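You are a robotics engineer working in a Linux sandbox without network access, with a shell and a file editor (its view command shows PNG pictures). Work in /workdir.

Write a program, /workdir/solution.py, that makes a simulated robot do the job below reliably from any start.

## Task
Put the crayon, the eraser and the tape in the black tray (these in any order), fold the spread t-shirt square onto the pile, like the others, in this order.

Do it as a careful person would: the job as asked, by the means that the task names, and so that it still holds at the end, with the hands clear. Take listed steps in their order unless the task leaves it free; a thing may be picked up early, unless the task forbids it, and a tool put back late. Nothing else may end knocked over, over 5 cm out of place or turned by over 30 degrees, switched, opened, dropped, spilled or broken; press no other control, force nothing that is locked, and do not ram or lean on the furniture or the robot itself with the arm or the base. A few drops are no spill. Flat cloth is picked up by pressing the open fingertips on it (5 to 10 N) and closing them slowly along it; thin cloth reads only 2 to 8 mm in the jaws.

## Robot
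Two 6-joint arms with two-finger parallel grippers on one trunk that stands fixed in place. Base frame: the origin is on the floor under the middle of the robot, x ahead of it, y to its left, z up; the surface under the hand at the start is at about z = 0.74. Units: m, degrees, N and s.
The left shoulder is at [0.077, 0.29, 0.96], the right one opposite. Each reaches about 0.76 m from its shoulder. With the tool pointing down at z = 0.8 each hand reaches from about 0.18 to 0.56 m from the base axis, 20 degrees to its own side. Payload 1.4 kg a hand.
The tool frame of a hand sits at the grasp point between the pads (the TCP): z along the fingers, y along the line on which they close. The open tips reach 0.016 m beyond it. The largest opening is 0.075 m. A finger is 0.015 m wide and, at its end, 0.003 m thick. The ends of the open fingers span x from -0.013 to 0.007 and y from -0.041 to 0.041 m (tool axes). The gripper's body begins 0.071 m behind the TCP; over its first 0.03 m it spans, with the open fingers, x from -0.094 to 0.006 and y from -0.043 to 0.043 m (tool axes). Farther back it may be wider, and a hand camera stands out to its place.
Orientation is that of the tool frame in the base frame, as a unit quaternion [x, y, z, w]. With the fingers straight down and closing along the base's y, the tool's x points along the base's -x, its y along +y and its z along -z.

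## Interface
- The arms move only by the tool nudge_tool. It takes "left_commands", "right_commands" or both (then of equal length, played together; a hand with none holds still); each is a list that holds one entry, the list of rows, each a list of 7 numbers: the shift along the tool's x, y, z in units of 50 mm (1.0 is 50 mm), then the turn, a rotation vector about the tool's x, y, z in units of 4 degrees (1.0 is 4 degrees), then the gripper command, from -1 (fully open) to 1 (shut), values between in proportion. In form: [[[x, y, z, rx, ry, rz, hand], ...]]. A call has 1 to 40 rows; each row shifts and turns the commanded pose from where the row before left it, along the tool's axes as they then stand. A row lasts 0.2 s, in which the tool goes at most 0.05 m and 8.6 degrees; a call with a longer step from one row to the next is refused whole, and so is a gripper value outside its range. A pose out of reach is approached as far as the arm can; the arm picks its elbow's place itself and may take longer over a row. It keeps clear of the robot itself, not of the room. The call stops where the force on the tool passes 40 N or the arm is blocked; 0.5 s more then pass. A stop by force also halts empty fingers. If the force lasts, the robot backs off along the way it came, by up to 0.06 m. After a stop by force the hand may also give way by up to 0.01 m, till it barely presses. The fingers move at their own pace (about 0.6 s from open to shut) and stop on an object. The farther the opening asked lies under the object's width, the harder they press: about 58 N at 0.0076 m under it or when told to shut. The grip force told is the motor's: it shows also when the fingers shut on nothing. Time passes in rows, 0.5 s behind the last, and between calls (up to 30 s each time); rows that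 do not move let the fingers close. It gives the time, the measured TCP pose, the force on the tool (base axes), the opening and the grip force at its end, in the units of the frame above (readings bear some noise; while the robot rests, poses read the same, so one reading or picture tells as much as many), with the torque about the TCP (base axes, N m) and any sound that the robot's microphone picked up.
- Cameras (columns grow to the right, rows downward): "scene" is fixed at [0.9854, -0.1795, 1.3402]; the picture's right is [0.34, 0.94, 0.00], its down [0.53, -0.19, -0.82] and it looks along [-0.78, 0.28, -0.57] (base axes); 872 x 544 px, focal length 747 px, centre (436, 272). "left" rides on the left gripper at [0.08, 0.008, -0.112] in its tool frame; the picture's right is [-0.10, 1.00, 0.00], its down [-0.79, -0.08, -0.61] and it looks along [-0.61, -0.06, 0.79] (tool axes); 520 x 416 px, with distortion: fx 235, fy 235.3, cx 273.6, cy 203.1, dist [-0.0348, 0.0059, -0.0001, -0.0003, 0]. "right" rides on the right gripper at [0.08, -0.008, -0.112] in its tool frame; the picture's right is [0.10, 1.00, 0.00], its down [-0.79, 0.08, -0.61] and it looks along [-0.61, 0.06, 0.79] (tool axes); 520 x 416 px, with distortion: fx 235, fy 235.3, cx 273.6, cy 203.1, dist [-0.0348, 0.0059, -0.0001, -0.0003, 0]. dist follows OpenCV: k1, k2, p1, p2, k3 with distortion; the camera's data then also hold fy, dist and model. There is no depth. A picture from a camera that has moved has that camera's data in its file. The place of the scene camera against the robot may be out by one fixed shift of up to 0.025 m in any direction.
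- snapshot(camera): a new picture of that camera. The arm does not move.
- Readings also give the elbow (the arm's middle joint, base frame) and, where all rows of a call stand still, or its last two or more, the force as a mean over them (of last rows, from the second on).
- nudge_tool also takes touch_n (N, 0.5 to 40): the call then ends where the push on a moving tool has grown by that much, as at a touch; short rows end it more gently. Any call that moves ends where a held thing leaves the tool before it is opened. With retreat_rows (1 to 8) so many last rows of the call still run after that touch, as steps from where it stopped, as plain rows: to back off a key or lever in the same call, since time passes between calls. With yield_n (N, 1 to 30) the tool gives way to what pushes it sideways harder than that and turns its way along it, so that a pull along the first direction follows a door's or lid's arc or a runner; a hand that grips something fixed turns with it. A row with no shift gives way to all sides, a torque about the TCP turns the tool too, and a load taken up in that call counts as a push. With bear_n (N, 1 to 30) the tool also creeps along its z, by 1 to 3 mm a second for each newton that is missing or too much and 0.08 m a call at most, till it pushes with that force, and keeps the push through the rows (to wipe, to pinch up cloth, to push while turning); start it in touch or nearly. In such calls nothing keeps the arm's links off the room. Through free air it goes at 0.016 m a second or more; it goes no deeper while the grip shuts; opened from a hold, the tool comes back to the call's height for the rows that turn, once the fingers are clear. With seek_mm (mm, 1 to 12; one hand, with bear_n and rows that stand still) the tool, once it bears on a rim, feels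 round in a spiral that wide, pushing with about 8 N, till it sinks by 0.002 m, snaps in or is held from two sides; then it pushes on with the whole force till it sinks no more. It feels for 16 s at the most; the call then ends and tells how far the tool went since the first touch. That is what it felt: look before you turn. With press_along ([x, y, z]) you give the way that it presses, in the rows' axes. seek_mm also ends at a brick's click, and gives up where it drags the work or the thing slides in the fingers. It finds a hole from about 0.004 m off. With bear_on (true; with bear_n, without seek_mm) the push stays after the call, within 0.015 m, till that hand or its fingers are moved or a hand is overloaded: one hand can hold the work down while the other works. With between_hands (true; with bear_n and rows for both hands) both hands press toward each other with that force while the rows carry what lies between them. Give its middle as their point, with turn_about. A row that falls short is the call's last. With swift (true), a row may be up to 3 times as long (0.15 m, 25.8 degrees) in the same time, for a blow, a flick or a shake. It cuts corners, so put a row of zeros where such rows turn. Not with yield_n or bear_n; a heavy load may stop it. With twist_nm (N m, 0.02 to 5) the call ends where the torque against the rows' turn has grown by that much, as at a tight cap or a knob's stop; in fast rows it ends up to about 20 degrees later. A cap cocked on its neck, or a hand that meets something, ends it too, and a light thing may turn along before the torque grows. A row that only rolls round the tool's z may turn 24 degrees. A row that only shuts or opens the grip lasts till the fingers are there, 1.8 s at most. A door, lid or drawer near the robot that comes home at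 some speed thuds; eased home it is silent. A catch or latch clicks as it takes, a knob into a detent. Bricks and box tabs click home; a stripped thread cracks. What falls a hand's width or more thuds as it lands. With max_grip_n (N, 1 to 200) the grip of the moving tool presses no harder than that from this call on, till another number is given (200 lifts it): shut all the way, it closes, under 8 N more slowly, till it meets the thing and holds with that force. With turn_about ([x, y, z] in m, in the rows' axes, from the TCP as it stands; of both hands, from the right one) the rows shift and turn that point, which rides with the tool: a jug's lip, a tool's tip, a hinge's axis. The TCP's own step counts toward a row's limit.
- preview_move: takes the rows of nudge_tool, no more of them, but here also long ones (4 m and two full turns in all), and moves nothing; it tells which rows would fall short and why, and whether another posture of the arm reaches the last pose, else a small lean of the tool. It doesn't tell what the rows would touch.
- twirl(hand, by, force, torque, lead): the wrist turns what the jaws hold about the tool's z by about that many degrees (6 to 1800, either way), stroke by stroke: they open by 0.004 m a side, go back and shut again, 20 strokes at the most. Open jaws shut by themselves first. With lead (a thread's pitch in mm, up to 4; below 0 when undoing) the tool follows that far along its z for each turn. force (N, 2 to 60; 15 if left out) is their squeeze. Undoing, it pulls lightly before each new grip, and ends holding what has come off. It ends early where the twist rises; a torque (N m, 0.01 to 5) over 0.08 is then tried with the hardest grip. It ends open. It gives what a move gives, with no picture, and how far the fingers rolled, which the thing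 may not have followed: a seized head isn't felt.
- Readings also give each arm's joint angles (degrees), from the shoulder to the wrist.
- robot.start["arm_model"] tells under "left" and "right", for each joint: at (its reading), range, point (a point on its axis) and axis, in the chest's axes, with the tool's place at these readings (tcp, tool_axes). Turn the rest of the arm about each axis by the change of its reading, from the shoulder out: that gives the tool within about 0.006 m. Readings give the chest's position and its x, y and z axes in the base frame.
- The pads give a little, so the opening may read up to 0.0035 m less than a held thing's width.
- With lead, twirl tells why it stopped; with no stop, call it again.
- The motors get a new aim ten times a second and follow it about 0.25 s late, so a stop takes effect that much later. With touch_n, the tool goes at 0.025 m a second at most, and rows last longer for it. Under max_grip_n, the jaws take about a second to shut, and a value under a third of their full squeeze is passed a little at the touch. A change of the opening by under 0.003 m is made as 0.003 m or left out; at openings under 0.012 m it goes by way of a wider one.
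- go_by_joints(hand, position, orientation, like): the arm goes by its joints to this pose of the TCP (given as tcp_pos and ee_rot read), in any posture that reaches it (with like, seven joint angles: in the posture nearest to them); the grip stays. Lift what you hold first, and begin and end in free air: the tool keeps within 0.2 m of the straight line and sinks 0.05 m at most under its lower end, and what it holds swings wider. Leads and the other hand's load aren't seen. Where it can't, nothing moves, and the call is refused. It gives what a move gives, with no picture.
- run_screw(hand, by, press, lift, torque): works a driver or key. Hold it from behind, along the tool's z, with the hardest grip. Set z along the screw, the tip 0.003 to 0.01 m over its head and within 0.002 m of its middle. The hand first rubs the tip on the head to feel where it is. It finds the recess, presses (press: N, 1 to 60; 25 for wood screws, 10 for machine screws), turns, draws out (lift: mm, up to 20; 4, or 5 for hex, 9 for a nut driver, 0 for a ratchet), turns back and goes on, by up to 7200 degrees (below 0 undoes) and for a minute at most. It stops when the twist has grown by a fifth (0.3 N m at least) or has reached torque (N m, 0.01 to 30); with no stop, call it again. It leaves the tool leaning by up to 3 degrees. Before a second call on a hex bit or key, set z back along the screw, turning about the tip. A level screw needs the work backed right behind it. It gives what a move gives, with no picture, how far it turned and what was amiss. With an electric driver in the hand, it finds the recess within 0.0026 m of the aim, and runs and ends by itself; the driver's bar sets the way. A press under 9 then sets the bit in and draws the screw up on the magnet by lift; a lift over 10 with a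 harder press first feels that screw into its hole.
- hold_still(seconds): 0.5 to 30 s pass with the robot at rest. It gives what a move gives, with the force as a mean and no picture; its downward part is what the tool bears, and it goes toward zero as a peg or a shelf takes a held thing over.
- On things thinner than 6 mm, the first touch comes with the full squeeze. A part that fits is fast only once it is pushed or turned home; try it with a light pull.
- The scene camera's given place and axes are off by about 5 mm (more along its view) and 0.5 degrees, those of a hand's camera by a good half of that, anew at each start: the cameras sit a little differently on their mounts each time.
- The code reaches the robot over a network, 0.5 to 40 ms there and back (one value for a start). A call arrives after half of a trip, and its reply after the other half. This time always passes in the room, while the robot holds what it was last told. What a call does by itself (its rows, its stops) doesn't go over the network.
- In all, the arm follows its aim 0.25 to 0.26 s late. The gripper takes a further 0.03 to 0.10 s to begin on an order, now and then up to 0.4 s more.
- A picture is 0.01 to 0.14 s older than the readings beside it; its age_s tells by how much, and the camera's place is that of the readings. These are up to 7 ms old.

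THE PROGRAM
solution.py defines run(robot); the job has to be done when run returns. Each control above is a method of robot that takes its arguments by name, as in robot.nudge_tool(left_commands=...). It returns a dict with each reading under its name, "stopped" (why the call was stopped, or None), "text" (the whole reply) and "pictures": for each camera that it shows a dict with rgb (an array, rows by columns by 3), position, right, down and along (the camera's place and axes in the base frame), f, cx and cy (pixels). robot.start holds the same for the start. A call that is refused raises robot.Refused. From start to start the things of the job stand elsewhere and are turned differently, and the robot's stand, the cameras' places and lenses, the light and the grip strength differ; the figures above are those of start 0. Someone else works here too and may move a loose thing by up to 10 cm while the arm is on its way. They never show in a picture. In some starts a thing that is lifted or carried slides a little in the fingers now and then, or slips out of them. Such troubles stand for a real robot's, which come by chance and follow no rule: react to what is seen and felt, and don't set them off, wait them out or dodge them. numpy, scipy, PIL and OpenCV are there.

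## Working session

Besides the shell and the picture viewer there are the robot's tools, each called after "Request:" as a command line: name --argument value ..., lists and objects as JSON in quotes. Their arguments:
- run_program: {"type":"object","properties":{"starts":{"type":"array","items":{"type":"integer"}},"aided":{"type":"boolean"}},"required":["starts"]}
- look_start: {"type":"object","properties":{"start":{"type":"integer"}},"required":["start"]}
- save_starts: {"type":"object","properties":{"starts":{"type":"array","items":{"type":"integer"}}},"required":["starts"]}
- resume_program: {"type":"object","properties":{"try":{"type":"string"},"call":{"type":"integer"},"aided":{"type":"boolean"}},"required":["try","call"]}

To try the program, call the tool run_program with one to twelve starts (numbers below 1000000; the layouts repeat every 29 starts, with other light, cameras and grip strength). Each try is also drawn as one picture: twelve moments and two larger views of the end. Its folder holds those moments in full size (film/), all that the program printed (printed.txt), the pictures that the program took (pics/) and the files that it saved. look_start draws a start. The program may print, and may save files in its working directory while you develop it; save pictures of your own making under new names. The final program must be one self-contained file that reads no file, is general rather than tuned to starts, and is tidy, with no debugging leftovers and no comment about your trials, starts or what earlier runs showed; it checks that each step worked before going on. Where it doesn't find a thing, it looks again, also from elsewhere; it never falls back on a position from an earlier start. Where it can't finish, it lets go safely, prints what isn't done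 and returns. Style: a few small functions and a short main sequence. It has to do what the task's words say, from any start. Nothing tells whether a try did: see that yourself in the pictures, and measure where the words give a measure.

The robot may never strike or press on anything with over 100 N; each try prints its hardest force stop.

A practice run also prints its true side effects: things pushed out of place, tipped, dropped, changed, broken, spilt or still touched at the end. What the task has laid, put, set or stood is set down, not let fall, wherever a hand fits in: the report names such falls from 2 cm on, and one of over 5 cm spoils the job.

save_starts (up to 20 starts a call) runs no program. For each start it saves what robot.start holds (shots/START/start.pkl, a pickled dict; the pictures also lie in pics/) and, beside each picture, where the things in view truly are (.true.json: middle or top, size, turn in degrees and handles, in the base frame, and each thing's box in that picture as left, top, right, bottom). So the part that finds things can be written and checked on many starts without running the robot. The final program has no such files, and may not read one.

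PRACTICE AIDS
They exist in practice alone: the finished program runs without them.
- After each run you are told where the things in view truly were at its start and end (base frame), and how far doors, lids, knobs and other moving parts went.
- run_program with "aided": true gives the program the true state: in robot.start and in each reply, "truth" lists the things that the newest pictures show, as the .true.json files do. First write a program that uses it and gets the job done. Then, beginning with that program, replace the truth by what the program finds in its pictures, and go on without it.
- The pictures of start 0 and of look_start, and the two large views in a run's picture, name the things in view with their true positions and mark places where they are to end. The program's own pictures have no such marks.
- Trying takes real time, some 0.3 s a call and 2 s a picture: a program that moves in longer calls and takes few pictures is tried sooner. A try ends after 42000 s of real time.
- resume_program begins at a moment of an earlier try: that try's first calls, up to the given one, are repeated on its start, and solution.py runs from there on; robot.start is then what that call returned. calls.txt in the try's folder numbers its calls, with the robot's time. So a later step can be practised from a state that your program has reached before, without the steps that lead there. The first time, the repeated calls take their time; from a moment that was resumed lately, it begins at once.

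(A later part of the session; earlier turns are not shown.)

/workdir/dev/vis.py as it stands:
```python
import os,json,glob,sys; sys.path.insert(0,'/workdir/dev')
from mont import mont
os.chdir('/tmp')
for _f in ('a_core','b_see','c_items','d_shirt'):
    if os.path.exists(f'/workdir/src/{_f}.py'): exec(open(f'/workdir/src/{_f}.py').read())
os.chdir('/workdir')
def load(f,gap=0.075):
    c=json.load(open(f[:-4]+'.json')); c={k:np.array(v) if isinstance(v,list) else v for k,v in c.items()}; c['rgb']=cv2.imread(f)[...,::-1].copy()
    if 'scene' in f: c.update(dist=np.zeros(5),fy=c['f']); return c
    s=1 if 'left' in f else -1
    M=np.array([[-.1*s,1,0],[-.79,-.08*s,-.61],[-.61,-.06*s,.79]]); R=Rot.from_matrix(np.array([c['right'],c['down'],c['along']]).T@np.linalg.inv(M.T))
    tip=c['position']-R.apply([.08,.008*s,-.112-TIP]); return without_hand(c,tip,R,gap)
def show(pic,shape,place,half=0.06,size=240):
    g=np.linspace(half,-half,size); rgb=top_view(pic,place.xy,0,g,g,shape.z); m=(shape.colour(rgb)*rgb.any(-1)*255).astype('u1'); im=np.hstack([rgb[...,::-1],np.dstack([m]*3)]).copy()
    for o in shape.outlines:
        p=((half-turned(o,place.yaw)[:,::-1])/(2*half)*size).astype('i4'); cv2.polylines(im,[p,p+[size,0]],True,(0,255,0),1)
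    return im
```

Request:
run_program --starts '[47,41,51,30,32,36,57,37,44,56,31,45]' --aided true

```text
start 47: the program ran to its end; ended at 249 s after 225 calls; force stops 0; side effects: none; picture: runs/018_start47/film.png
truly, at the start (base frame, m): crayon middle [0.716, 0.148, 0.748], turned -14.0 degrees; black tray top [0.516, 0.254, 0.744], turned -113.0 degrees; eraser middle [0.419, 0.084, 0.748], turned -135.0 degrees; tape middle [0.527, 0.08, 0.749], turned -84.0 degrees; orange t-shirt middle [0.554, -0.17, 0.742], its own corners (two of the hem, then the upper outer ends) [[0.294, 0.012, 0.742], [0.294, -0.352, 0.743], [0.681, -0.444, 0.743], [0.681, 0.104, 0.743]], the middle of its top edge [0.778, -0.17, 0.742], 100% lying open; tray middle [0.516, 0.254, 0.754], turned -113.0 degrees; folded orange t-shirt middle [0.433, -0.486, 0.771], turned -89.0 degrees; folded orange t-shirt middle [0.43, -0.482, 0.75], turned -91.0 degrees
truly, at the end (base frame, m): crayon middle [0.735, 0.109, 0.748], turned 22.0 degrees; black tray top [0.516, 0.254, 0.744], turned -113.0 degrees; eraser middle [0.553, 0.262, 0.752], turned 158.0 degrees; tape middle [0.494, 0.271, 0.753], turned -79.0 degrees; orange t-shirt middle [0.554, -0.17, 0.742], its own corners (two of the hem, then the upper outer ends) [[0.294, 0.012, 0.742], [0.294, -0.352, 0.743], [0.681, -0.445, 0.742], [0.681, 0.105, 0.742]], the middle of its top edge [0.778, -0.17, 0.742], 100% lying open; folded orange t-shirt middle [0.433, -0.486, 0.771], turned -89.0 degrees; folded orange t-shirt middle [0.43, -0.482, 0.75], turned -91.0 degrees; tray middle [0.516, 0.254, 0.754], turned -113.0 degrees
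Not done: putting the crayon, the eraser and the tape in the tray; folding the t-shirt neatly onto the pile (eraser and crayon could not be put in the tray)

start 41: the program ran to its end; ended at 225 s after 173 calls; force stops 0; side effects: none; picture: runs/018_start41/film.png
truly, at the start (base frame, m): crayon middle [0.376, -0.001, 0.748], turned -108.0 degrees; black tray top [0.54, 0.136, 0.744], turned -105.0 degrees; eraser middle [0.307, -0.046, 0.748], turned 179.0 degrees; tape middle [0.448, -0.011, 0.749], turned -74.0 degrees; orange t-shirt middle [0.504, -0.27, 0.742], its own corners (two of the hem, then the upper outer ends) [[0.244, -0.088, 0.742], [0.244, -0.452, 0.743], [0.631, -0.545, 0.743], [0.631, 0.004, 0.743]], the middle of its top edge [0.728, -0.27, 0.742], 100% lying open; tray middle [0.54, 0.136, 0.754], turned -105.0 degrees
truly, at the end (base frame, m): crayon middle [0.567, 0.112, 0.752], turned -12.0 degrees; black tray top [0.54, 0.136, 0.744], turned -105.0 degrees; eraser middle [0.576, 0.146, 0.752], turned 168.0 degrees; tape middle [0.508, 0.15, 0.753], turned -38.0 degrees; orange t-shirt middle [0.392, -0.606, 0.794], its own corners (two of the hem, then the upper outer ends) [[0.515, -0.53, 0.794], [0.487, -0.685, 0.791], [0.427, -0.593, 0.786], [0.492, -0.584, 0.791]], the middle of its top edge [0.501, -0.635, 0.785], 29% lying open; folded orange t-shirt middle [0.402, -0.588, 0.771], turned -90.0 degrees; folded orange t-shirt middle [0.396, -0.591, 0.75], turned -92.0 degrees; tray middle [0.54, 0.136, 0.754], turned -105.0 degrees

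start 51: the program ran to its end; ended at 138 s after 123 calls; force stops 0; side effects: none; picture: runs/018_start51/film.png
truly, at the start (base frame, m): crayon middle [0.344, 0.019, 0.748], turned 147.0 degrees; black tray top [0.385, 0.151, 0.744], turned -99.0 degrees; eraser middle [0.454, 0.028, 0.748], turned -112.0 degrees; tape middle [0.486, -0.043, 0.749], turned -93.0 degrees; orange t-shirt middle [0.504, -0.27, 0.742], its own corners (two of the hem, then the upper outer ends) [[0.244, -0.088, 0.742], [0.244, -0.452, 0.743], [0.631, -0.545, 0.743], [0.631, 0.004, 0.743]], the middle of its top edge [0.728, -0.27, 0.742], 100% lying open; tray middle [0.385, 0.151, 0.754], turned -99.0 degrees
truly, at the end (base frame, m): crayon middle [0.411, 0.123, 0.752], turned 173.0 degrees; black tray top [0.385, 0.147, 0.744], turned -99.0 degrees; eraser middle [0.427, 0.157, 0.752], turned -7.0 degrees; tape middle [0.348, 0.159, 0.753], turned -51.0 degrees; orange t-shirt middle [0.449, -0.246, 0.742], its own corners (two of the hem, then the upper outer ends) [[0.183, -0.101, 0.733], [0.201, -0.44, 0.742], [0.593, -0.51, 0.742], [0.549, 0.033, 0.741]], the middle of its top edge [0.673, -0.23, 0.742], 100% lying open; tray middle [0.385, 0.147, 0.754], turned -99.0 degrees; leaflet middle [0.996, -0.21, 0.873], turned 90.0 degrees
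Not done: folding the t-shirt neatly onto the pile (the t-shirt could not be pinched up)

start 30: the program ran to its end; ended at 252 s after 212 calls; force stops 0; side effects: none; picture: runs/018_start30/film.png
truly, at the start (base frame, m): crayon middle [0.198, 0.061, 0.748], turned -98.0 degrees; black tray top [0.484, 0.239, 0.744], turned -89.0 degrees; eraser middle [0.33, 0.209, 0.748], turned 115.0 degrees; tape middle [0.434, 0.126, 0.749], turned -74.0 degrees; orange t-shirt middle [0.454, -0.17, 0.742], its own corners (two of the hem, then the upper outer ends) [[0.194, 0.012, 0.742], [0.194, -0.352, 0.743], [0.581, -0.444, 0.743], [0.581, 0.104, 0.743]], the middle of its top edge [0.678, -0.17, 0.742], 100% lying open; tray middle [0.484, 0.239, 0.754], turned -89.0 degrees; folded orange t-shirt middle [0.333, -0.486, 0.771], turned -89.0 degrees; folded orange t-shirt middle [0.33, -0.482, 0.75], turned -91.0 degrees
truly, at the end (base frame, m): crayon middle [0.51, 0.216, 0.752], turned 2.0 degrees; black tray top [0.484, 0.239, 0.744], turned -89.0 degrees; eraser middle [0.522, 0.256, 0.752], turned -178.0 degrees; tape middle [0.447, 0.253, 0.753], turned -38.0 degrees; orange t-shirt middle [0.344, -0.491, 0.795], its own corners (two of the hem, then the upper outer ends) [[0.446, -0.393, 0.783], [0.433, -0.57, 0.798], [0.394, -0.478, 0.787], [0.412, -0.515, 0.794]], the middle of its top edge [0.469, -0.494, 0.783], 30% lying open; folded orange t-shirt middle [0.365, -0.487, 0.771], turned -94.0 degrees; folded orange t-shirt middle [0.363, -0.488, 0.75], turned -93.0 degrees; tray middle [0.484, 0.239, 0.754], turned -89.0 degrees

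start 32: the program ran to its end; ended at 236 s after 193 calls; force stops 0; side effects: none; picture: runs/018_start32/film.png
truly, at the start (base frame, m): crayon middle [0.444, 0.253, 0.748], turned -62.0 degrees; black tray top [0.601, 0.337, 0.744], turned -87.0 degrees; eraser middle [0.284, 0.27, 0.748], turned -165.0 degrees; tape middle [0.521, 0.226, 0.749], turned -116.0 degrees; orange t-shirt middle [0.504, -0.07, 0.742], its own corners (two of the hem, then the upper outer ends) [[0.244, 0.112, 0.742], [0.244, -0.252, 0.743], [0.631, -0.345, 0.743], [0.631, 0.204, 0.743]], the middle of its top edge [0.728, -0.07, 0.742], 100% lying open; tray middle [0.601, 0.337, 0.754], turned -87.0 degrees; folded orange t-shirt middle [0.382, -0.386, 0.771], turned -89.0 degrees; folded orange t-shirt middle [0.379, -0.383, 0.75], turned -91.0 degrees
truly, at the end (base frame, m): crayon middle [0.639, 0.316, 0.752], turned 5.0 degrees; black tray top [0.606, 0.338, 0.744], turned -87.0 degrees; eraser middle [0.642, 0.356, 0.752], turned -174.0 degrees; tape middle [0.57, 0.339, 0.753], turned -100.0 degrees; orange t-shirt middle [0.386, -0.406, 0.794], its own corners (two of the hem, then the upper outer ends) [[0.49, -0.365, 0.79], [0.493, -0.476, 0.787], [0.433, -0.412, 0.788], [0.466, -0.39, 0.798]], the middle of its top edge [0.505, -0.431, 0.783], 30% lying open; folded orange t-shirt middle [0.389, -0.398, 0.771], turned -89.0 degrees; folded orange t-shirt middle [0.386, -0.399, 0.75], turned -89.0 degrees; tray middle [0.606, 0.338, 0.754], turned -87.0 degrees

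start 36: the program ran to its end; ended at 212 s after 173 calls; force stops 0; side effects: none; picture: runs/018_start36/film.png
truly, at the start (base frame, m): crayon middle [0.289, 0.051, 0.748], turned -62.0 degrees; black tray top [0.44, 0.189, 0.744], turned -76.0 degrees; eraser middle [0.3, 0.157, 0.748], turned -176.0 degrees; tape middle [0.41, 0.003, 0.749], turned -97.0 degrees; orange t-shirt middle [0.454, -0.22, 0.742], its own corners (two of the hem, then the upper outer ends) [[0.194, -0.038, 0.742], [0.194, -0.402, 0.743], [0.581, -0.495, 0.743], [0.581, 0.054, 0.743]], the middle of its top edge [0.678, -0.22, 0.742], 100% lying open; tray middle [0.44, 0.189, 0.754], turned -76.0 degrees; folded orange t-shirt middle [0.332, -0.536, 0.771], turned -89.0 degrees
truly, at the end (base frame, m): crayon middle [0.474, 0.161, 0.752], turned 13.0 degrees; black tray top [0.441, 0.188, 0.744], turned -76.0 degrees; eraser middle [0.478, 0.203, 0.752], turned -167.0 degrees; tape middle [0.404, 0.18, 0.753], turned -33.0 degrees; orange t-shirt middle [0.33, -0.547, 0.794], its own corners (two of the hem, then the upper outer ends) [[0.459, -0.457, 0.784], [0.45, -0.63, 0.782], [0.345, -0.548, 0.786], [0.42, -0.537, 0.788]], the middle of its top edge [0.44, -0.586, 0.789], 30% lying open; folded orange t-shirt middle [0.331, -0.552, 0.771], turned -91.0 degrees; folded orange t-shirt middle [0.328, -0.549, 0.75], turned -90.0 degrees; tray middle [0.441, 0.188, 0.754], turned -76.0 degrees
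Not done: folding the t-shirt neatly onto the pile (it lies on the pile, but not square)

start 57: the program ran to its end; ended at 214 s after 169 calls; force stops 0; side effects: crew pile was pushed out of place; picture: runs/018_start57/film.png
truly, at the start (base frame, m): crayon middle [0.349, 0.055, 0.748], turned -115.0 degrees; black tray top [0.608, 0.173, 0.744], turned -91.0 degrees; eraser middle [0.465, 0.046, 0.748], turned -84.0 degrees; tape middle [0.533, 0.052, 0.749], turned -93.0 degrees; orange t-shirt middle [0.504, -0.22, 0.742], its own corners (two of the hem, then the upper outer ends) [[0.244, -0.038, 0.742], [0.244, -0.402, 0.743], [0.631, -0.495, 0.743], [0.631, 0.054, 0.743]], the middle of its top edge [0.728, -0.22, 0.742], 100% lying open; folded orange t-shirt middle [0.382, -0.536, 0.771], turned -89.0 degrees; folded orange t-shirt middle [0.379, -0.533, 0.75], turned -91.0 degrees; tray middle [0.608, 0.173, 0.754], turned -91.0 degrees
truly, at the end (base frame, m): crayon middle [0.638, 0.145, 0.752], turned -2.0 degrees; black tray top [0.609, 0.173, 0.744], turned -91.0 degrees; eraser middle [0.649, 0.184, 0.752], turned -2.0 degrees; tape middle [0.57, 0.174, 0.753], turned -66.0 degrees; orange t-shirt middle [0.411, -0.513, 0.793], its own corners (two of the hem, then the upper outer ends) [[0.498, -0.452, 0.789], [0.518, -0.57, 0.788], [0.465, -0.505, 0.786], [0.498, -0.493, 0.784]], the middle of its top edge [0.528, -0.5, 0.783], 30% lying open; folded orange t-shirt middle [0.438, -0.516, 0.771], turned -87.0 degrees; folded orange t-shirt middle [0.436, -0.516, 0.75], turned -89.0 degrees; tray middle [0.609, 0.173, 0.754], turned -91.0 degrees

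start 37: the program ran to its end; ended at 212 s after 170 calls; force stops 0; side effects: none; picture: runs/018_start37/film.png
truly, at the start (base frame, m): crayon middle [0.333, 0.077, 0.748], turned -97.0 degrees; black tray top [0.562, 0.222, 0.744], turned -80.0 degrees; eraser middle [0.421, 0.216, 0.748], turned -120.0 degrees; tape middle [0.517, 0.082, 0.749], turned -66.0 degrees; orange t-shirt middle [0.554, -0.17, 0.742], its own corners (two of the hem, then the upper outer ends) [[0.294, 0.012, 0.742], [0.294, -0.352, 0.743], [0.681, -0.444, 0.743], [0.681, 0.104, 0.743]], the middle of its top edge [0.778, -0.17, 0.742], 100% lying open
truly, at the end (base frame, m): crayon middle [0.592, 0.201, 0.752], turned 11.0 degrees; black tray top [0.563, 0.222, 0.744], turned -80.0 degrees; eraser middle [0.592, 0.247, 0.752], turned -169.0 degrees; tape middle [0.526, 0.217, 0.753], turned -19.0 degrees; orange t-shirt middle [0.438, -0.476, 0.794], its own corners (two of the hem, then the upper outer ends) [[0.538, -0.45, 0.79], [0.53, -0.54, 0.795], [0.488, -0.48, 0.786], [0.529, -0.478, 0.788]], the middle of its top edge [0.566, -0.472, 0.783], 30% lying open; folded orange t-shirt middle [0.462, -0.476, 0.771], turned -88.0 degrees; folded orange t-shirt middle [0.46, -0.476, 0.75], turned -91.0 degrees; tray middle [0.563, 0.222, 0.754], turned -80.0 degrees

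start 44: the program ran to its end; ended at 225 s after 178 calls; force stops 0; side effects: none; picture: runs/018_start44/film.png
truly, at the start (base frame, m): crayon middle [0.327, 0.24, 0.748], turned 160.0 degrees; black tray top [0.511, 0.328, 0.744], turned -69.0 degrees; eraser middle [0.334, 0.154, 0.748], turned -112.0 degrees; tape middle [0.432, 0.185, 0.749], turned -102.0 degrees; orange t-shirt middle [0.454, -0.07, 0.742], its own corners (two of the hem, then the upper outer ends) [[0.194, 0.112, 0.742], [0.194, -0.252, 0.743], [0.581, -0.344, 0.743], [0.581, 0.204, 0.743]], the middle of its top edge [0.678, -0.07, 0.742], 100% lying open; tray middle [0.511, 0.328, 0.754], turned -69.0 degrees; folded orange t-shirt middle [0.333, -0.386, 0.771], turned -89.0 degrees; folded orange t-shirt middle [0.33, -0.382, 0.75], turned -91.0 degrees
truly, at the end (base frame, m): crayon middle [0.545, 0.312, 0.752], turned -158.0 degrees; black tray top [0.51, 0.328, 0.744], turned -69.0 degrees; eraser middle [0.541, 0.355, 0.752], turned 22.0 degrees; tape middle [0.475, 0.322, 0.753], turned -63.0 degrees; orange t-shirt middle [0.347, -0.402, 0.795], its own corners (two of the hem, then the upper outer ends) [[0.44, -0.329, 0.787], [0.455, -0.462, 0.789], [0.387, -0.404, 0.787], [0.428, -0.409, 0.788]], the middle of its top edge [0.462, -0.419, 0.783], 29% lying open; folded orange t-shirt middle [0.344, -0.402, 0.771], turned -90.0 degrees; folded orange t-shirt middle [0.34, -0.403, 0.75], turned -90.0 degrees; tray middle [0.51, 0.328, 0.754], turned -69.0 degrees

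start 56: the program ran to its end; ended at 204 s after 164 calls; force stops 0; side effects: none; picture: runs/018_start56/film.png
truly, at the start (base frame, m): crayon middle [0.347, 0.144, 0.748], turned -102.0 degrees; black tray top [0.535, 0.288, 0.744], turned -81.0 degrees; eraser middle [0.394, 0.224, 0.748], turned 31.0 degrees; tape middle [0.496, 0.16, 0.749], turned -72.0 degrees; orange t-shirt middle [0.554, -0.12, 0.742], its own corners (two of the hem, then the upper outer ends) [[0.294, 0.062, 0.742], [0.294, -0.302, 0.743], [0.681, -0.395, 0.743], [0.681, 0.154, 0.743]], the middle of its top edge [0.778, -0.12, 0.742], 100% lying open; tray middle [0.535, 0.288, 0.754], turned -81.0 degrees
truly, at the end (base frame, m): crayon middle [0.569, 0.273, 0.752], turned 10.0 degrees; black tray top [0.535, 0.288, 0.744], turned -81.0 degrees; eraser middle [0.569, 0.313, 0.752], turned 10.0 degrees; tape middle [0.502, 0.288, 0.753], turned -44.0 degrees; orange t-shirt middle [0.434, -0.434, 0.796], its own corners (two of the hem, then the upper outer ends) [[0.524, -0.395, 0.793], [0.514, -0.515, 0.801], [0.487, -0.457, 0.799], [0.508, -0.449, 0.796]], the middle of its top edge [0.56, -0.431, 0.783], 30% lying open; folded orange t-shirt middle [0.443, -0.432, 0.771], turned -89.0 degrees; folded orange t-shirt middle [0.442, -0.433, 0.75], turned -89.0 degrees; tray middle [0.535, 0.288, 0.754], turned -81.0 degrees

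start 31: the program ran to its end; ended at 236 s after 192 calls; force stops 0; side effects: none; picture: runs/018_start31/film.png
truly, at the start (base frame, m): crayon middle [0.397, 0.247, 0.748], turned -67.0 degrees; black tray top [0.622, 0.237, 0.744], turned -59.0 degrees; eraser middle [0.427, 0.073, 0.748], turned -82.0 degrees; tape middle [0.501, 0.099, 0.749], turned -68.0 degrees; orange t-shirt middle [0.504, -0.17, 0.742], its own corners (two of the hem, then the upper outer ends) [[0.244, 0.012, 0.742], [0.244, -0.352, 0.743], [0.631, -0.445, 0.743], [0.631, 0.104, 0.743]], the middle of its top edge [0.728, -0.17, 0.742], 100% lying open; tray middle [0.622, 0.237, 0.754], turned -59.0 degrees; folded orange t-shirt middle [0.382, -0.486, 0.771], turned -89.0 degrees; folded orange t-shirt middle [0.379, -0.483, 0.75], turned -91.0 degrees
truly, at the end (base frame, m): crayon middle [0.661, 0.233, 0.752], turned 30.0 degrees; black tray top [0.626, 0.238, 0.744], turned -60.0 degrees; eraser middle [0.654, 0.281, 0.752], turned 31.0 degrees; tape middle [0.59, 0.226, 0.753], turned -18.0 degrees; orange t-shirt middle [0.407, -0.492, 0.795], its own corners (two of the hem, then the upper outer ends) [[0.487, -0.417, 0.795], [0.503, -0.547, 0.785], [0.484, -0.503, 0.79], [0.481, -0.493, 0.804]], the middle of its top edge [0.53, -0.488, 0.782], 30% lying open; folded orange t-shirt middle [0.412, -0.482, 0.771], turned -86.0 degrees; folded orange t-shirt middle [0.41, -0.482, 0.75], turned -87.0 degrees; tray middle [0.626, 0.238, 0.754], turned -60.0 degrees

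start 45: the program ran to its end; ended at 251 s after 206 calls; force stops 0; side effects: none; picture: runs/018_start45/film.png
truly, at the start (base frame, m): crayon middle [0.29, 0.028, 0.748], turned 165.0 degrees; black tray top [0.58, 0.157, 0.744], turned -115.0 degrees; eraser middle [0.32, 0.114, 0.748], turned -61.0 degrees; tape middle [0.436, -0.004, 0.749], turned -85.0 degrees; orange t-shirt middle [0.504, -0.22, 0.742], its own corners (two of the hem, then the upper outer ends) [[0.244, -0.038, 0.742], [0.244, -0.402, 0.743], [0.631, -0.495, 0.743], [0.631, 0.054, 0.743]], the middle of its top edge [0.728, -0.22, 0.742], 100% lying open; tray middle [0.58, 0.157, 0.754], turned -115.0 degrees
truly, at the end (base frame, m): crayon middle [0.611, 0.126, 0.752], turned 161.0 degrees; black tray top [0.583, 0.162, 0.744], turned -111.0 degrees; eraser middle [0.621, 0.167, 0.752], turned -18.0 degrees; tape middle [0.554, 0.174, 0.753], turned -39.0 degrees; orange t-shirt middle [0.394, -0.528, 0.795], its own corners (two of the hem, then the upper outer ends) [[0.485, -0.489, 0.787], [0.478, -0.6, 0.802], [0.431, -0.53, 0.791], [0.493, -0.522, 0.782]], the middle of its top edge [0.519, -0.557, 0.783], 30% lying open; folded orange t-shirt middle [0.402, -0.531, 0.771], turned -89.0 degrees; folded orange t-shirt middle [0.4, -0.532, 0.75], turned -90.0 degrees; tray middle [0.583, 0.162, 0.754], turned -111.0 degrees
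```

```bash
cd /workdir; python3 - <<'E'
s=open('dev/end.py').read()
s=s.replace("""p=re.findall(r"TRUTH (?:laid|pushed) pile (\\[.*\\]) (.*)",L)""","""p=re.findall(r"TRUTH (?:laid|pushed) pile (\\[.*\\]) (.*)",L)""")
open('dev/end.py','w').write(s)
E
python3 dev/end.py 018; cp dev/m1.png dev/m2.png; python3 dev/strip.py 018; grep -H -E "^(neat|offsets)" runs/018_*/log.txt | sed -E 's/runs.018_start//; s/.log.txt//; s/([0-9]\.[0-9]{3})[0-9]+/\1/g' | paste - - - | cut -c1-220
```

```text
30 nearL,nearR,farL,farR [[-130, 83], [-113, -119], [78, 123], [109, -94]] neck [103, 1] own [[72, 99], [74, -78], [28, 12], [49, -25]] top 0.822
31 nearL,nearR,farL,farR [[-118, 82], [-117, -102], [96, 112], [95, -132]] neck [117, -12] own [[79, 60], [87, -70], [72, -26], [68, -16]] top 0.82
32 nearL,nearR,farL,farR [[-111, 91], [-115, -108], [100, 116], [101, -125]] neck [115, -34] own [[101, 32], [102, -79], [44, -14], [76, 7]] top 0.818
36 nearL,nearR,farL,farR [[-102, 98], [-109, -104], [121, 116], [118, -91]] neck [110, -31] own [[125, 96], [121, -75], [14, 5], [88, 18]] top 0.823
37 nearL,nearR,farL,farR [[-132, 90], [-139, -86], [84, 121], [93, -96]] neck [105, 0] own [[77, 25], [66, -65], [26, -4], [68, -4]] top 0.825
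41 nearL,nearR,farL,farR [[-112, 80], [-132, -107], [101, 103], [64, -139]] neck [100, -44] own [[113, 61], [86, -94], [25, -3], [90, 7]] top 0.823
44 nearL,nearR,farL,farR [[-110, 88], [-103, -103], [100, 124], [113, -108]] neck [118, -15] own [[96, 75], [111, -58], [43, -2], [83, -5]] top 0.817
45 nearL,nearR,farL,farR [[-111, 104], [-127, -86], [108, 123], [96, -102]] neck [116, -27] own [[84, 41], [75, -69], [29, 1], [91, 8]] top 0.82
56 nearL,nearR,farL,farR [[-113, 100], [-127, -96], [98, 118], [96, -99]] neck [116, -1] own [[82, 36], [69, -84], [44, -26], [64, -18]] top 0.832
57 nearL,nearR,farL,farR [[-142, 88], [-142, -101], [63, 150], [84, -110]] neck [91, 12] own [[63, 62], [78, -57], [28, 10], [60, 21]] top 0.815
30 105/-47=150 101/-108=207 93/-107=198 92/-105=195 90/-102=190
31 110/-92=199 107/-87=192 101/-93=192 93/-90=181 95/-89=181
32 101/-98=196 101/-99=198 102/-101=201 99/-98=195 101/-84=183
36 96/-114=208 96/-111=205 95/-110=202 92/-101=190 0/0=-3
37 89/-105=192 89/-104=190 90/-104=192 53/-110=160 90/-111=199
41 105/-98=201 110/-96=204 108/-95=201 99/-99=196 93/-102=193
44 113/-102=213 108/-99=205 102/-95=195 98/-92=187 0/0=-3
45 72/-110=180 75/-114=187 75/-120=193 24/-119=141 77/-114=189
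56 110/-93=201 104/-99=201 99/-111=208 96/-111=205 96/-95=189
57 101/-99=198 98/-98=193 96/-99=193 92/-101=190 87/-99=184
30:offsets {'left': 0.003, 'right': 0.002}	30:neat [0.25  0.242] 0.789 [-0.124 -0.12 ]	30:neat [0.254 0.242] 0.795 [-0.134 -0.138]
31:offsets {'left': 2.999e-06, 'right': 0.002}	31:neat [0.244 0.234] 0.809 [-0.138 -0.12 ]	31:neat [0.252 0.228] 0.784 [-0.116 -0.13 ]
32:offsets {'left': 0.001, 'right': 0.015}	32:neat [0.25 0.24] 0.780 [-0.12  -0.124]	32:neat [0.254 0.242] 0.778 [-0.122 -0.154]
36:offsets {'left': 0.004, 'right': 0.006}	36:neat [0.246 0.25 ] 0.763 [-0.124 -0.104]	36:neat [0.25 0.25] 0.789 [-0.128 -0.152]
37:offsets {'left': 0.001, 'right': 0.001}	37:neat [0.252 0.23 ] 0.818 [-0.138 -0.128]	37:neat [0.252 0.232] 0.798 [-0.14  -0.126]
41:offsets {'left': 0.006, 'right': 0.000}	41:neat [0.252 0.234] 0.789 [-0.132 -0.11 ]	41:neat [0.264 0.24 ] 0.778 [-0.142 -0.14 ]
44:offsets {'left': 0.002, 'right': 0.015}	44:neat [0.258 0.246] 0.752 [-0.118 -0.106]	44:neat [0.258 0.238] 0.786 [-0.13  -0.144]
45:offsets {'left': 0.005, 'right': 0.000}	45:neat [0.254 0.242] 0.769 [-0.136 -0.124]	45:neat [0.256 0.238] 0.774 [-0.136 -0.128]
56:offsets {'left': 0.000, 'right': 0.000}	56:neat [0.254 0.248] 0.774 [-0.132 -0.134]	56:neat [0.254 0.242] 0.776 [-0.12  -0.134]
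57:offsets {'left': 0.001, 'right': -0.006}	57:neat [0.232 0.258] 0.787 [-0.146 -0.126]	57:neat [0.248 0.246] 0.759 [-0.15  -0.116]
```

View /workdir/dev/m2.png

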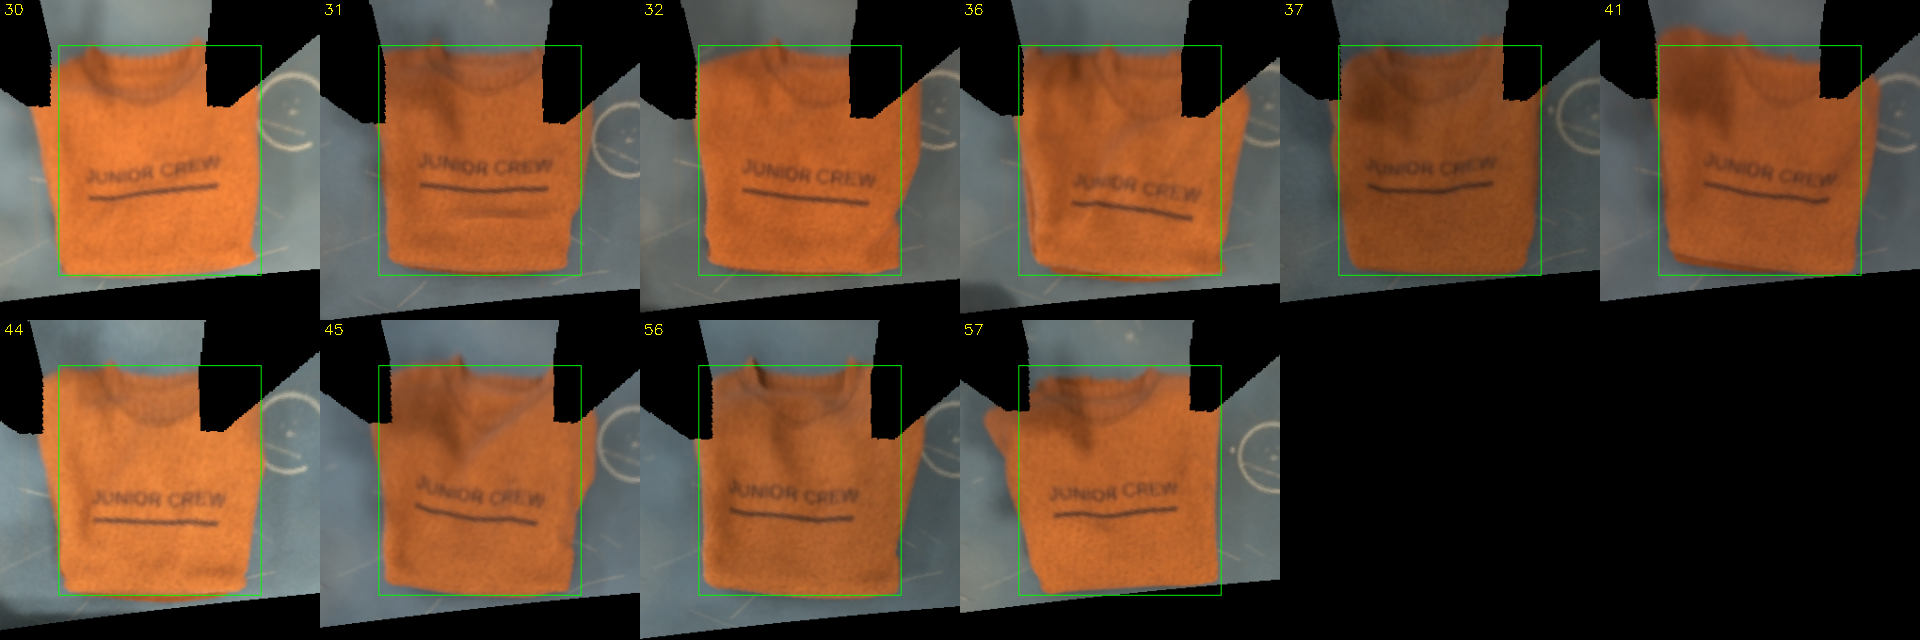

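View /workdir/dev/m1.png

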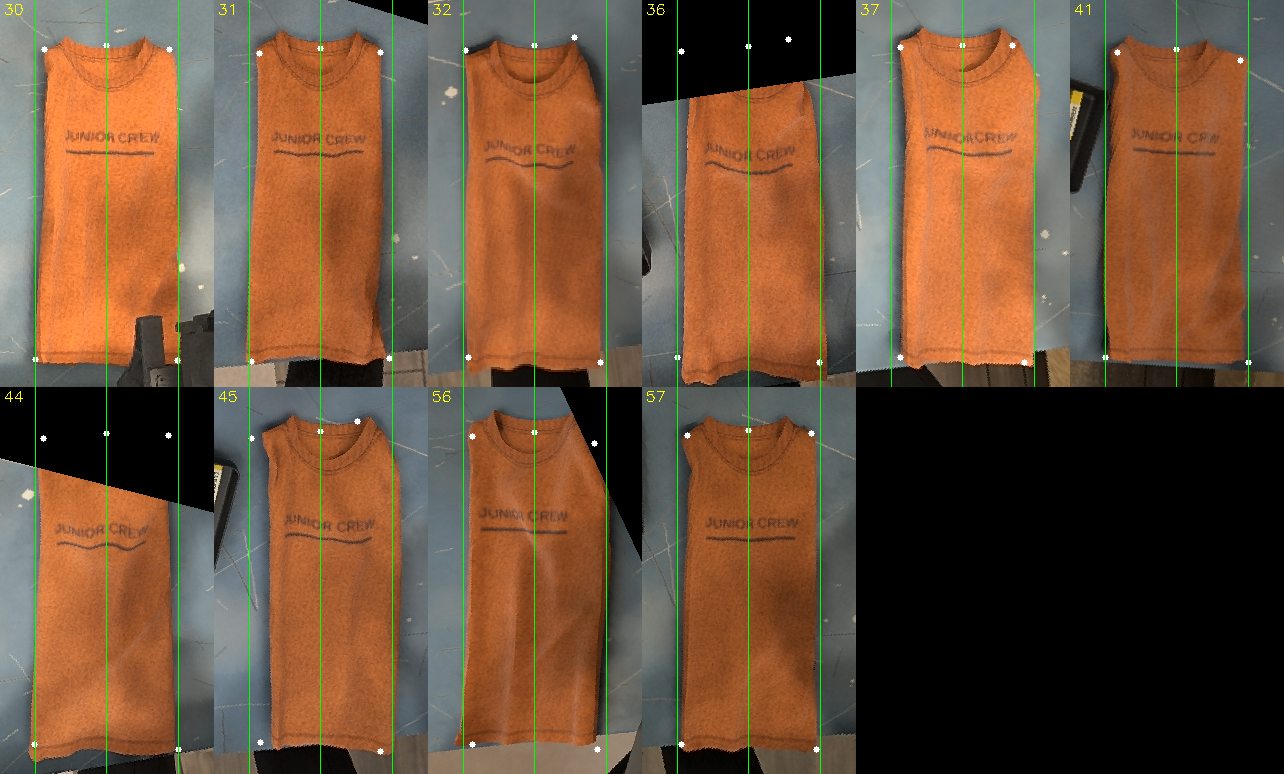

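```bash
cd /workdir; ls; wc -l src/*; cat src/d_shirt.py
```

```text
__pycache__
dev
log.txt
pics
runs
shots
solution.py
src
src_017
start0
  194 src/a_core.py
   97 src/b_see.py
  165 src/c_items.py
  211 src/d_shirt.py
   16 src/y_dev.py
   28 src/z_all.py
   27 src/z_beam.py
   28 src/z_items.py
   28 src/z_shirt.py
  794 total
# ---------------------------------------------------------------- the t-shirt

CLOTH = tinted((0.36, 1), (0.36, 2))
SHIRT = mirrored([(0, 0.182), (0.296, 0.182), (0.285, 0.222), (0.387, 0.275), (0.463, 0.151), (0.492, 0.069),
                  (0.505, 0.06), (0.484, 0.02)])                 # up from the hem, and to the left of the middle
HEM_GRIP, SHOULDER_GRIP = np.array([0.025, 0.097]), np.array([0.447, 0.097])
SPAN = 0.42                                   # between these two grips
WAIST = 0.243                                 # from the hem to the cross fold
INSET = 0.02                                  # from the strip's edges to the grips on that fold
PILE_SIZE = np.array([0.244, 0.215])
PILE_TOP = TABLE + 0.041
PILE = Shape([mirrored([(-0.118, 0.09), (0.03, 0.105), (0.107, 0.1)])], PILE_TOP - 0.005, 0, 0.015, CLOTH)
SIDE = {"left": 1, "right": -1}
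# Paths of the hands: (to the left of their end point, above the table, left hand's roll) and (ahead, above the pile).
ZIGZAG = [(-0.04, 0.385, -50), (-0.05, 0.355, -50), (-0.12, 0.28, -50), (-0.175, 0.2, -60), (-0.153, 0.168, -50),
          (-0.095, 0.105, -45), (-0.055, 0.052, -30), (-0.033, 0.03, -30), (0, 0.019, -30)]
DRAPE = [(0.225, 0.275), (0.205, 0.225), (0.11, 0.13), (0.035, 0.05), (0, 0.02)]


def flat(outline, height=0.004):
    return Shape([outline], TABLE + height, 0, 0.02, CLOTH)


def home_in(arms, hand, name, shape, place, pose, window=None):
    """Hovers at pose(place) and corrects the place by the hand's camera till the two agree."""
    for _ in range(4):
        arms.move({hand: pose(place)})
        last, place = place, fit(arms.look(hand), shape, place.xy, 0.08, place.yaw + np.arange(-10, 11), window, 0.3)
        note("home in", name, last, place)  # DEV
        if place.score > 0.45 and np.linalg.norm(place.xy - last.xy) < 0.025:
            return place
    raise Failed(f"the {name} was not found")


def pinch(arms, hand, xy, turn, gap, thickness):
    """Presses the open fingertips on the cloth and closes them along it till they hold a fold that thick.

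    Gives by how much the arm's readings overstate the fingertips' height.
    """
    for force in (6, 8, 10):
        arms.move({hand: (at(xy, TABLE + 0.03), turn, gap)}, {hand: (at(xy, TABLE + 0.003), turn)}, step=0.015)
        tip, turn = arms.aim[hand]
        arms.play({hand: [(tip, turn, gap)] * 4 + [(tip, turn, 0)]}, max_grip_n=40, bear_n=force,
                  press_along=turn.inv().apply(-UP).tolist())
        if (thickness if force < 10 else 0.001) < arms.opening(hand) < 0.016:
            return arms.tip(hand)[2] - (TABLE + 0.007)
        gap = min(OPEN, gap + 0.01)
        arms.jaws([hand], gap)
    raise Failed("the t-shirt could not be pinched up")


def carry_cloth(arms, keys, step):
    if not arms.move(*keys, step=step) or min(arms.opening(hand) for hand in keys[0]) < 0.001:
        raise Failed("the t-shirt was lost on the way")


def let_go(arms, hands):
    arms.jaws(hands, min(OPEN, 0.025 + max(arms.opening(hand) for hand in hands)))
    arms.move({hand: (arms.aim[hand][0] - 0.04 * arms.aim[hand][1].apply(UP) + 0.03 * UP, arms.aim[hand][1])
               for hand in hands}, step=0.03)


def outreach(tip, yaw):
    """The right hand's pose, pitched forward as far as it needs, and high enough for its camera to clear the table."""
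    for pitch in range(20, 72):
        turn = tool(yaw + 14, pitch)
        tip = at(tip, max(tip[2], TABLE + 0.032 - turn.apply([0.08, 0, -0.124])[2]))
        if reachable("right", tip - 0.005 * UP, turn)[0]:
            break
    return tip, turn


def grip_side(arms):
    """Pinches the hem and, once the shirt is drawn into reach, the shoulder. Gives where the hem's grip lay."""
    shape = flat(SHIRT - HEM_GRIP)
    lookouts = np.array([(0.24, 0), (0.24, 0.15), (0.24, -0.12), (0.36, 0)])
    hem = search(arms, "left", "t-shirt", shape, range(-30, 31, 3), lookouts, 0.6, window=0.2, seen=0.4)
    hem = home_in(arms, "left", "hem", shape, hem,
                  lambda place: (np.maximum(at(place.xy, TABLE + 0.06), (BEAM + 0.11, -1, 0)), tool(place.yaw)), 0.13)
    offsets = {"left": pinch(arms, "left", hem.xy, tool(hem.yaw), 0.033, 0.001)}
    drawn = np.array([0.208, hem.xy[1] + 0.3 * max(0, hem.xy[0] - 0.21), TABLE + 0.048])
    carry_cloth(arms, [{"left": (drawn, tool(0, -12, -22))}], 0.03)
    held = arms.tip("left")[:2]
    truth(arms, 'pulled')  # DEV
    lookouts = held + turned([(SPAN, 0), (SPAN, 0.06), (SPAN, -0.06)], hem.yaw)
    shoulder = search(arms, "right", "shoulder", flat(SHIRT - SHOULDER_GRIP), hem.yaw + np.arange(-14, 15, 2),
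                      lookouts, 0.6, distance=0.1, window=0.16, seen=0.4)
    xy = held + (SPAN - 0.008) * heading(angle_of(shoulder.xy - held))
    offsets["right"] = pinch(arms, "right", xy, outreach(at(xy, TABLE), hem.yaw)[1], 0.033, 0.001)
    note("offsets", offsets)  # DEV
    return hem.xy, offsets


def fold_sides(arms, start, yaw, offsets):
    """Hangs the shirt from its left fold line and lays it down in a zigzag, so that both sides come to lie under."""
    keys = []
    for aside, height, roll in ZIGZAG:
        hem, rise = start + aside * heading(yaw + 90), min(1, height / 0.15)
        left = at(hem, TABLE + height + offsets["left"] - 0.012 * rise)
        right = at(hem + SPAN * heading(yaw), TABLE + height + offsets["right"] * (1 + 0.7 * rise))
        keys.append({"left": (left, tool(yaw, -12, roll)), "right": outreach(right, yaw)})
    for part, step in ((keys[:1], 0.035), (keys[1:4], 0.03), (keys[4:], 0.03)):
        carry_cloth(arms, part, step)
    let_go(arms, BOTH)


def push_pile(arms, shape, pile, goal_y, clear, lean):
    """Slides the pile sideways with the right hand's fingertips just off the table. Gives its place before and after."""
    way, places = np.sign(goal_y - pile.xy[1]), []

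    def behind(place, gap=clear, z=shape.z + 0.055):
        xy = place.xy - way * (PILE_SIZE[1] / 2 + 0.007 + gap) * heading(place.yaw + 90)
        return at(xy, z), tool(place.yaw - 94 * way, lean), OPEN

    for gap in clear + np.array([0, 0.005, 0.01, 0.015]):
        pile = home_in(arms, "right", "pile", shape, pile, behind)
        places.append(pile)
        if way * (goal_y - pile.xy[1]) < 0.025:
            return places[0], pile
        arms.move({"right": behind(pile, gap)}, {"right": behind(pile, gap, TABLE + 0.045)}, step=0.02)
        arms.lower("right", TABLE - 0.005)
        z, goal = arms.tip("right")[2] + 0.011, Place(np.array([pile.xy[0], goal_y]), 0, 0)
        if z < TABLE + 0.034:
            stroke = behind(pile, gap, z), behind(pile, 0, z), behind(goal, -0.012, z), behind(goal, 0.015, z)
            arms.move(*({"right": pose} for pose in stroke), step=0.02)
            pile = goal._replace(xy=arms.tip("right")[:2] + [0, way * (PILE_SIZE[1] / 2 + 0.022)])
        arms.shift(["right"], 0.07 * UP)
    raise Failed("the pile could not be slid")


def fold_hands(middle, yaw, span, z, pitch, rolls=(-38, 20)):
    """Both hands on a fold line across the strip, their jaws closing along the strip."""
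    return {hand: (at(middle + SIDE[hand] * span / 2 * heading(yaw + 90), z), tool(yaw, pitch, roll, 90))
            for hand, roll in zip(BOTH, rolls)}


def least_pitch(middle, yaw, span, z):
    for pitch in range(0, 85, 2):
        if all(reachable(hand, *pose)[0] for hand, pose in fold_hands(middle, yaw, span, z, pitch).items()):
            break
    return pitch


def grip_waist(arms, middle, yaw):
    """Pinches all layers of the strip near both of its edges. Gives the grips' middle and distance."""
    hover = fold_hands(middle, yaw, 0.145, TABLE + 0.06, 0, (-30, 8))
    arms.move({hand: (tip + 0.05 * UP, turn, OPEN) for hand, (tip, turn) in hover.items()}, hover)
    edges = []
    for hand in BOTH:
        near = middle + SIDE[hand] * 0.1 * heading(yaw + 90)
        edge = fit(arms.look(hand), flat(box(0.3, 0.1, (0, -0.05 * SIDE[hand])), 0.012), near, 0.04, [yaw], 0.05, 0.3)
        note("edge", hand, near, edge)  # DEV
        if edge.score < 0.5:
            raise Failed("the t-shirt's sides did not fold under")
        edges.append((edge.xy - middle) @ heading(yaw + 90))
    middle, span = middle + np.mean(edges) * heading(yaw + 90), edges[0] - edges[1] - 2 * INSET
    for hand, (tip, turn) in fold_hands(middle, yaw, span, TABLE, 0, (-30, 8)).items():
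        pinch(arms, hand, tip[:2], turn, 0.06, 0.004)
    return middle, span + 0.006


def fold_onto(arms, middle, yaw, span, pile):
    """Lifts the strip by its waist and drapes it over the pile from the far edge on, with the collar on top."""
    end = pile.xy - (PILE_SIZE[0] / 2 - 0.007) * heading(pile.yaw)
    end[0] = max(end[0], BEAM + 0.08)
    first = least_pitch(end + DRAPE[0][0] * heading(pile.yaw), pile.yaw, span, PILE_TOP + DRAPE[0][1])
    last = np.clip((end[0] - 0.232) * 700, 0, 35)
    z = PILE_TOP + DRAPE[0][1]
    keys = [fold_hands(middle, yaw, span, TABLE + 0.05, 0, (-30, 8)),
            fold_hands(middle, yaw, span, z, max(25, least_pitch(middle, yaw, span, z)))]
    keys += [fold_hands(end + ahead * heading(pile.yaw), pile.yaw, span, PILE_TOP + height,
                        np.interp(ahead, (0, DRAPE[1][0]), (last, first))) for ahead, height in DRAPE]
    for part, step in ((keys[:2], 0.035), (keys[2:3], 0.03), (keys[3:], 0.025)):
        carry_cloth(arms, part, step)
        truth(arms, 'drape')  # DEV
    let_go(arms, BOTH)


def is_neat(arms, pile):
    """Looks down on the pile: is all the cloth there one rectangle of the pile's size?"""
    arms.move({"right": facing("right", at(pile.xy - [0.04, 0], TABLE), 0.25)})
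    axis = np.arange(-0.2, 0.2, CELL)
    rgb = top_view(arms.look("right"), pile.xy, pile.yaw, axis, axis, PILE_TOP + 0.012)
    outlines = cv2.findContours(CLOTH(rgb).astype("u1"), cv2.RETR_EXTERNAL, cv2.CHAIN_APPROX_SIMPLE)[0]
    if not outlines:
        return False
    cloth = max(outlines, key=cv2.contourArea)
    size = np.ptp(cloth[:, 0], axis=0)[::-1] * CELL
    note("neat", size, cv2.contourArea(cloth) * CELL ** 2 / size.prod(), cloth[:, 0].min(0)[::-1] * CELL - 0.2)  # DEV
    return np.abs(size - PILE_SIZE).max() < 0.035 and cv2.contourArea(cloth) * CELL ** 2 > 0.75 * size.prod()


def fold_shirt(arms):
    """Folds the sides under, slides the pile into both arms' reach, folds the shirt onto it and slides it back."""
    hem, offsets = grip_side(arms)
    start = np.array([max(0.215, hem[0] - 0.04), min(0.075, hem[1] + 0.2)])
    yaw = np.degrees(np.arcsin((0.03 - start[1]) / SPAN))
    fold_sides(arms, start, yaw, offsets)
    arms.move({"left": (at(start, 0.95), tool(), OPEN)})
    lookouts = hem + np.array([(0.06, -0.41), (0.1, -0.5), (0.1, -0.3)])
    pile = search(arms, "right", "pile", PILE, range(-30, 31, 3), lookouts, 0.5, seen=0.5)
    truth(arms, 'strip')  # DEV
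    home, pile = push_pile(arms, PILE, pile, -0.2 - PILE_SIZE[1] / 2, 0.022, 4)
    truth(arms, 'pushed')  # DEV
    middle, span = grip_waist(arms, start + turned((WAIST - HEM_GRIP[0], -0.085), yaw), yaw)
    fold_onto(arms, middle, yaw, span, pile)
    arms.move({"left": (at(start, 0.95), tool(), OPEN)})
    is_neat(arms, pile); truth(arms, 'laid')  # DEV
    pile = push_pile(arms, PILE._replace(z=PILE.z + 0.02), pile, home.xy[1], 0.04, -4)[1]
    if not is_neat(arms, pile):
        raise Failed("it lies on the pile, but not square")
```

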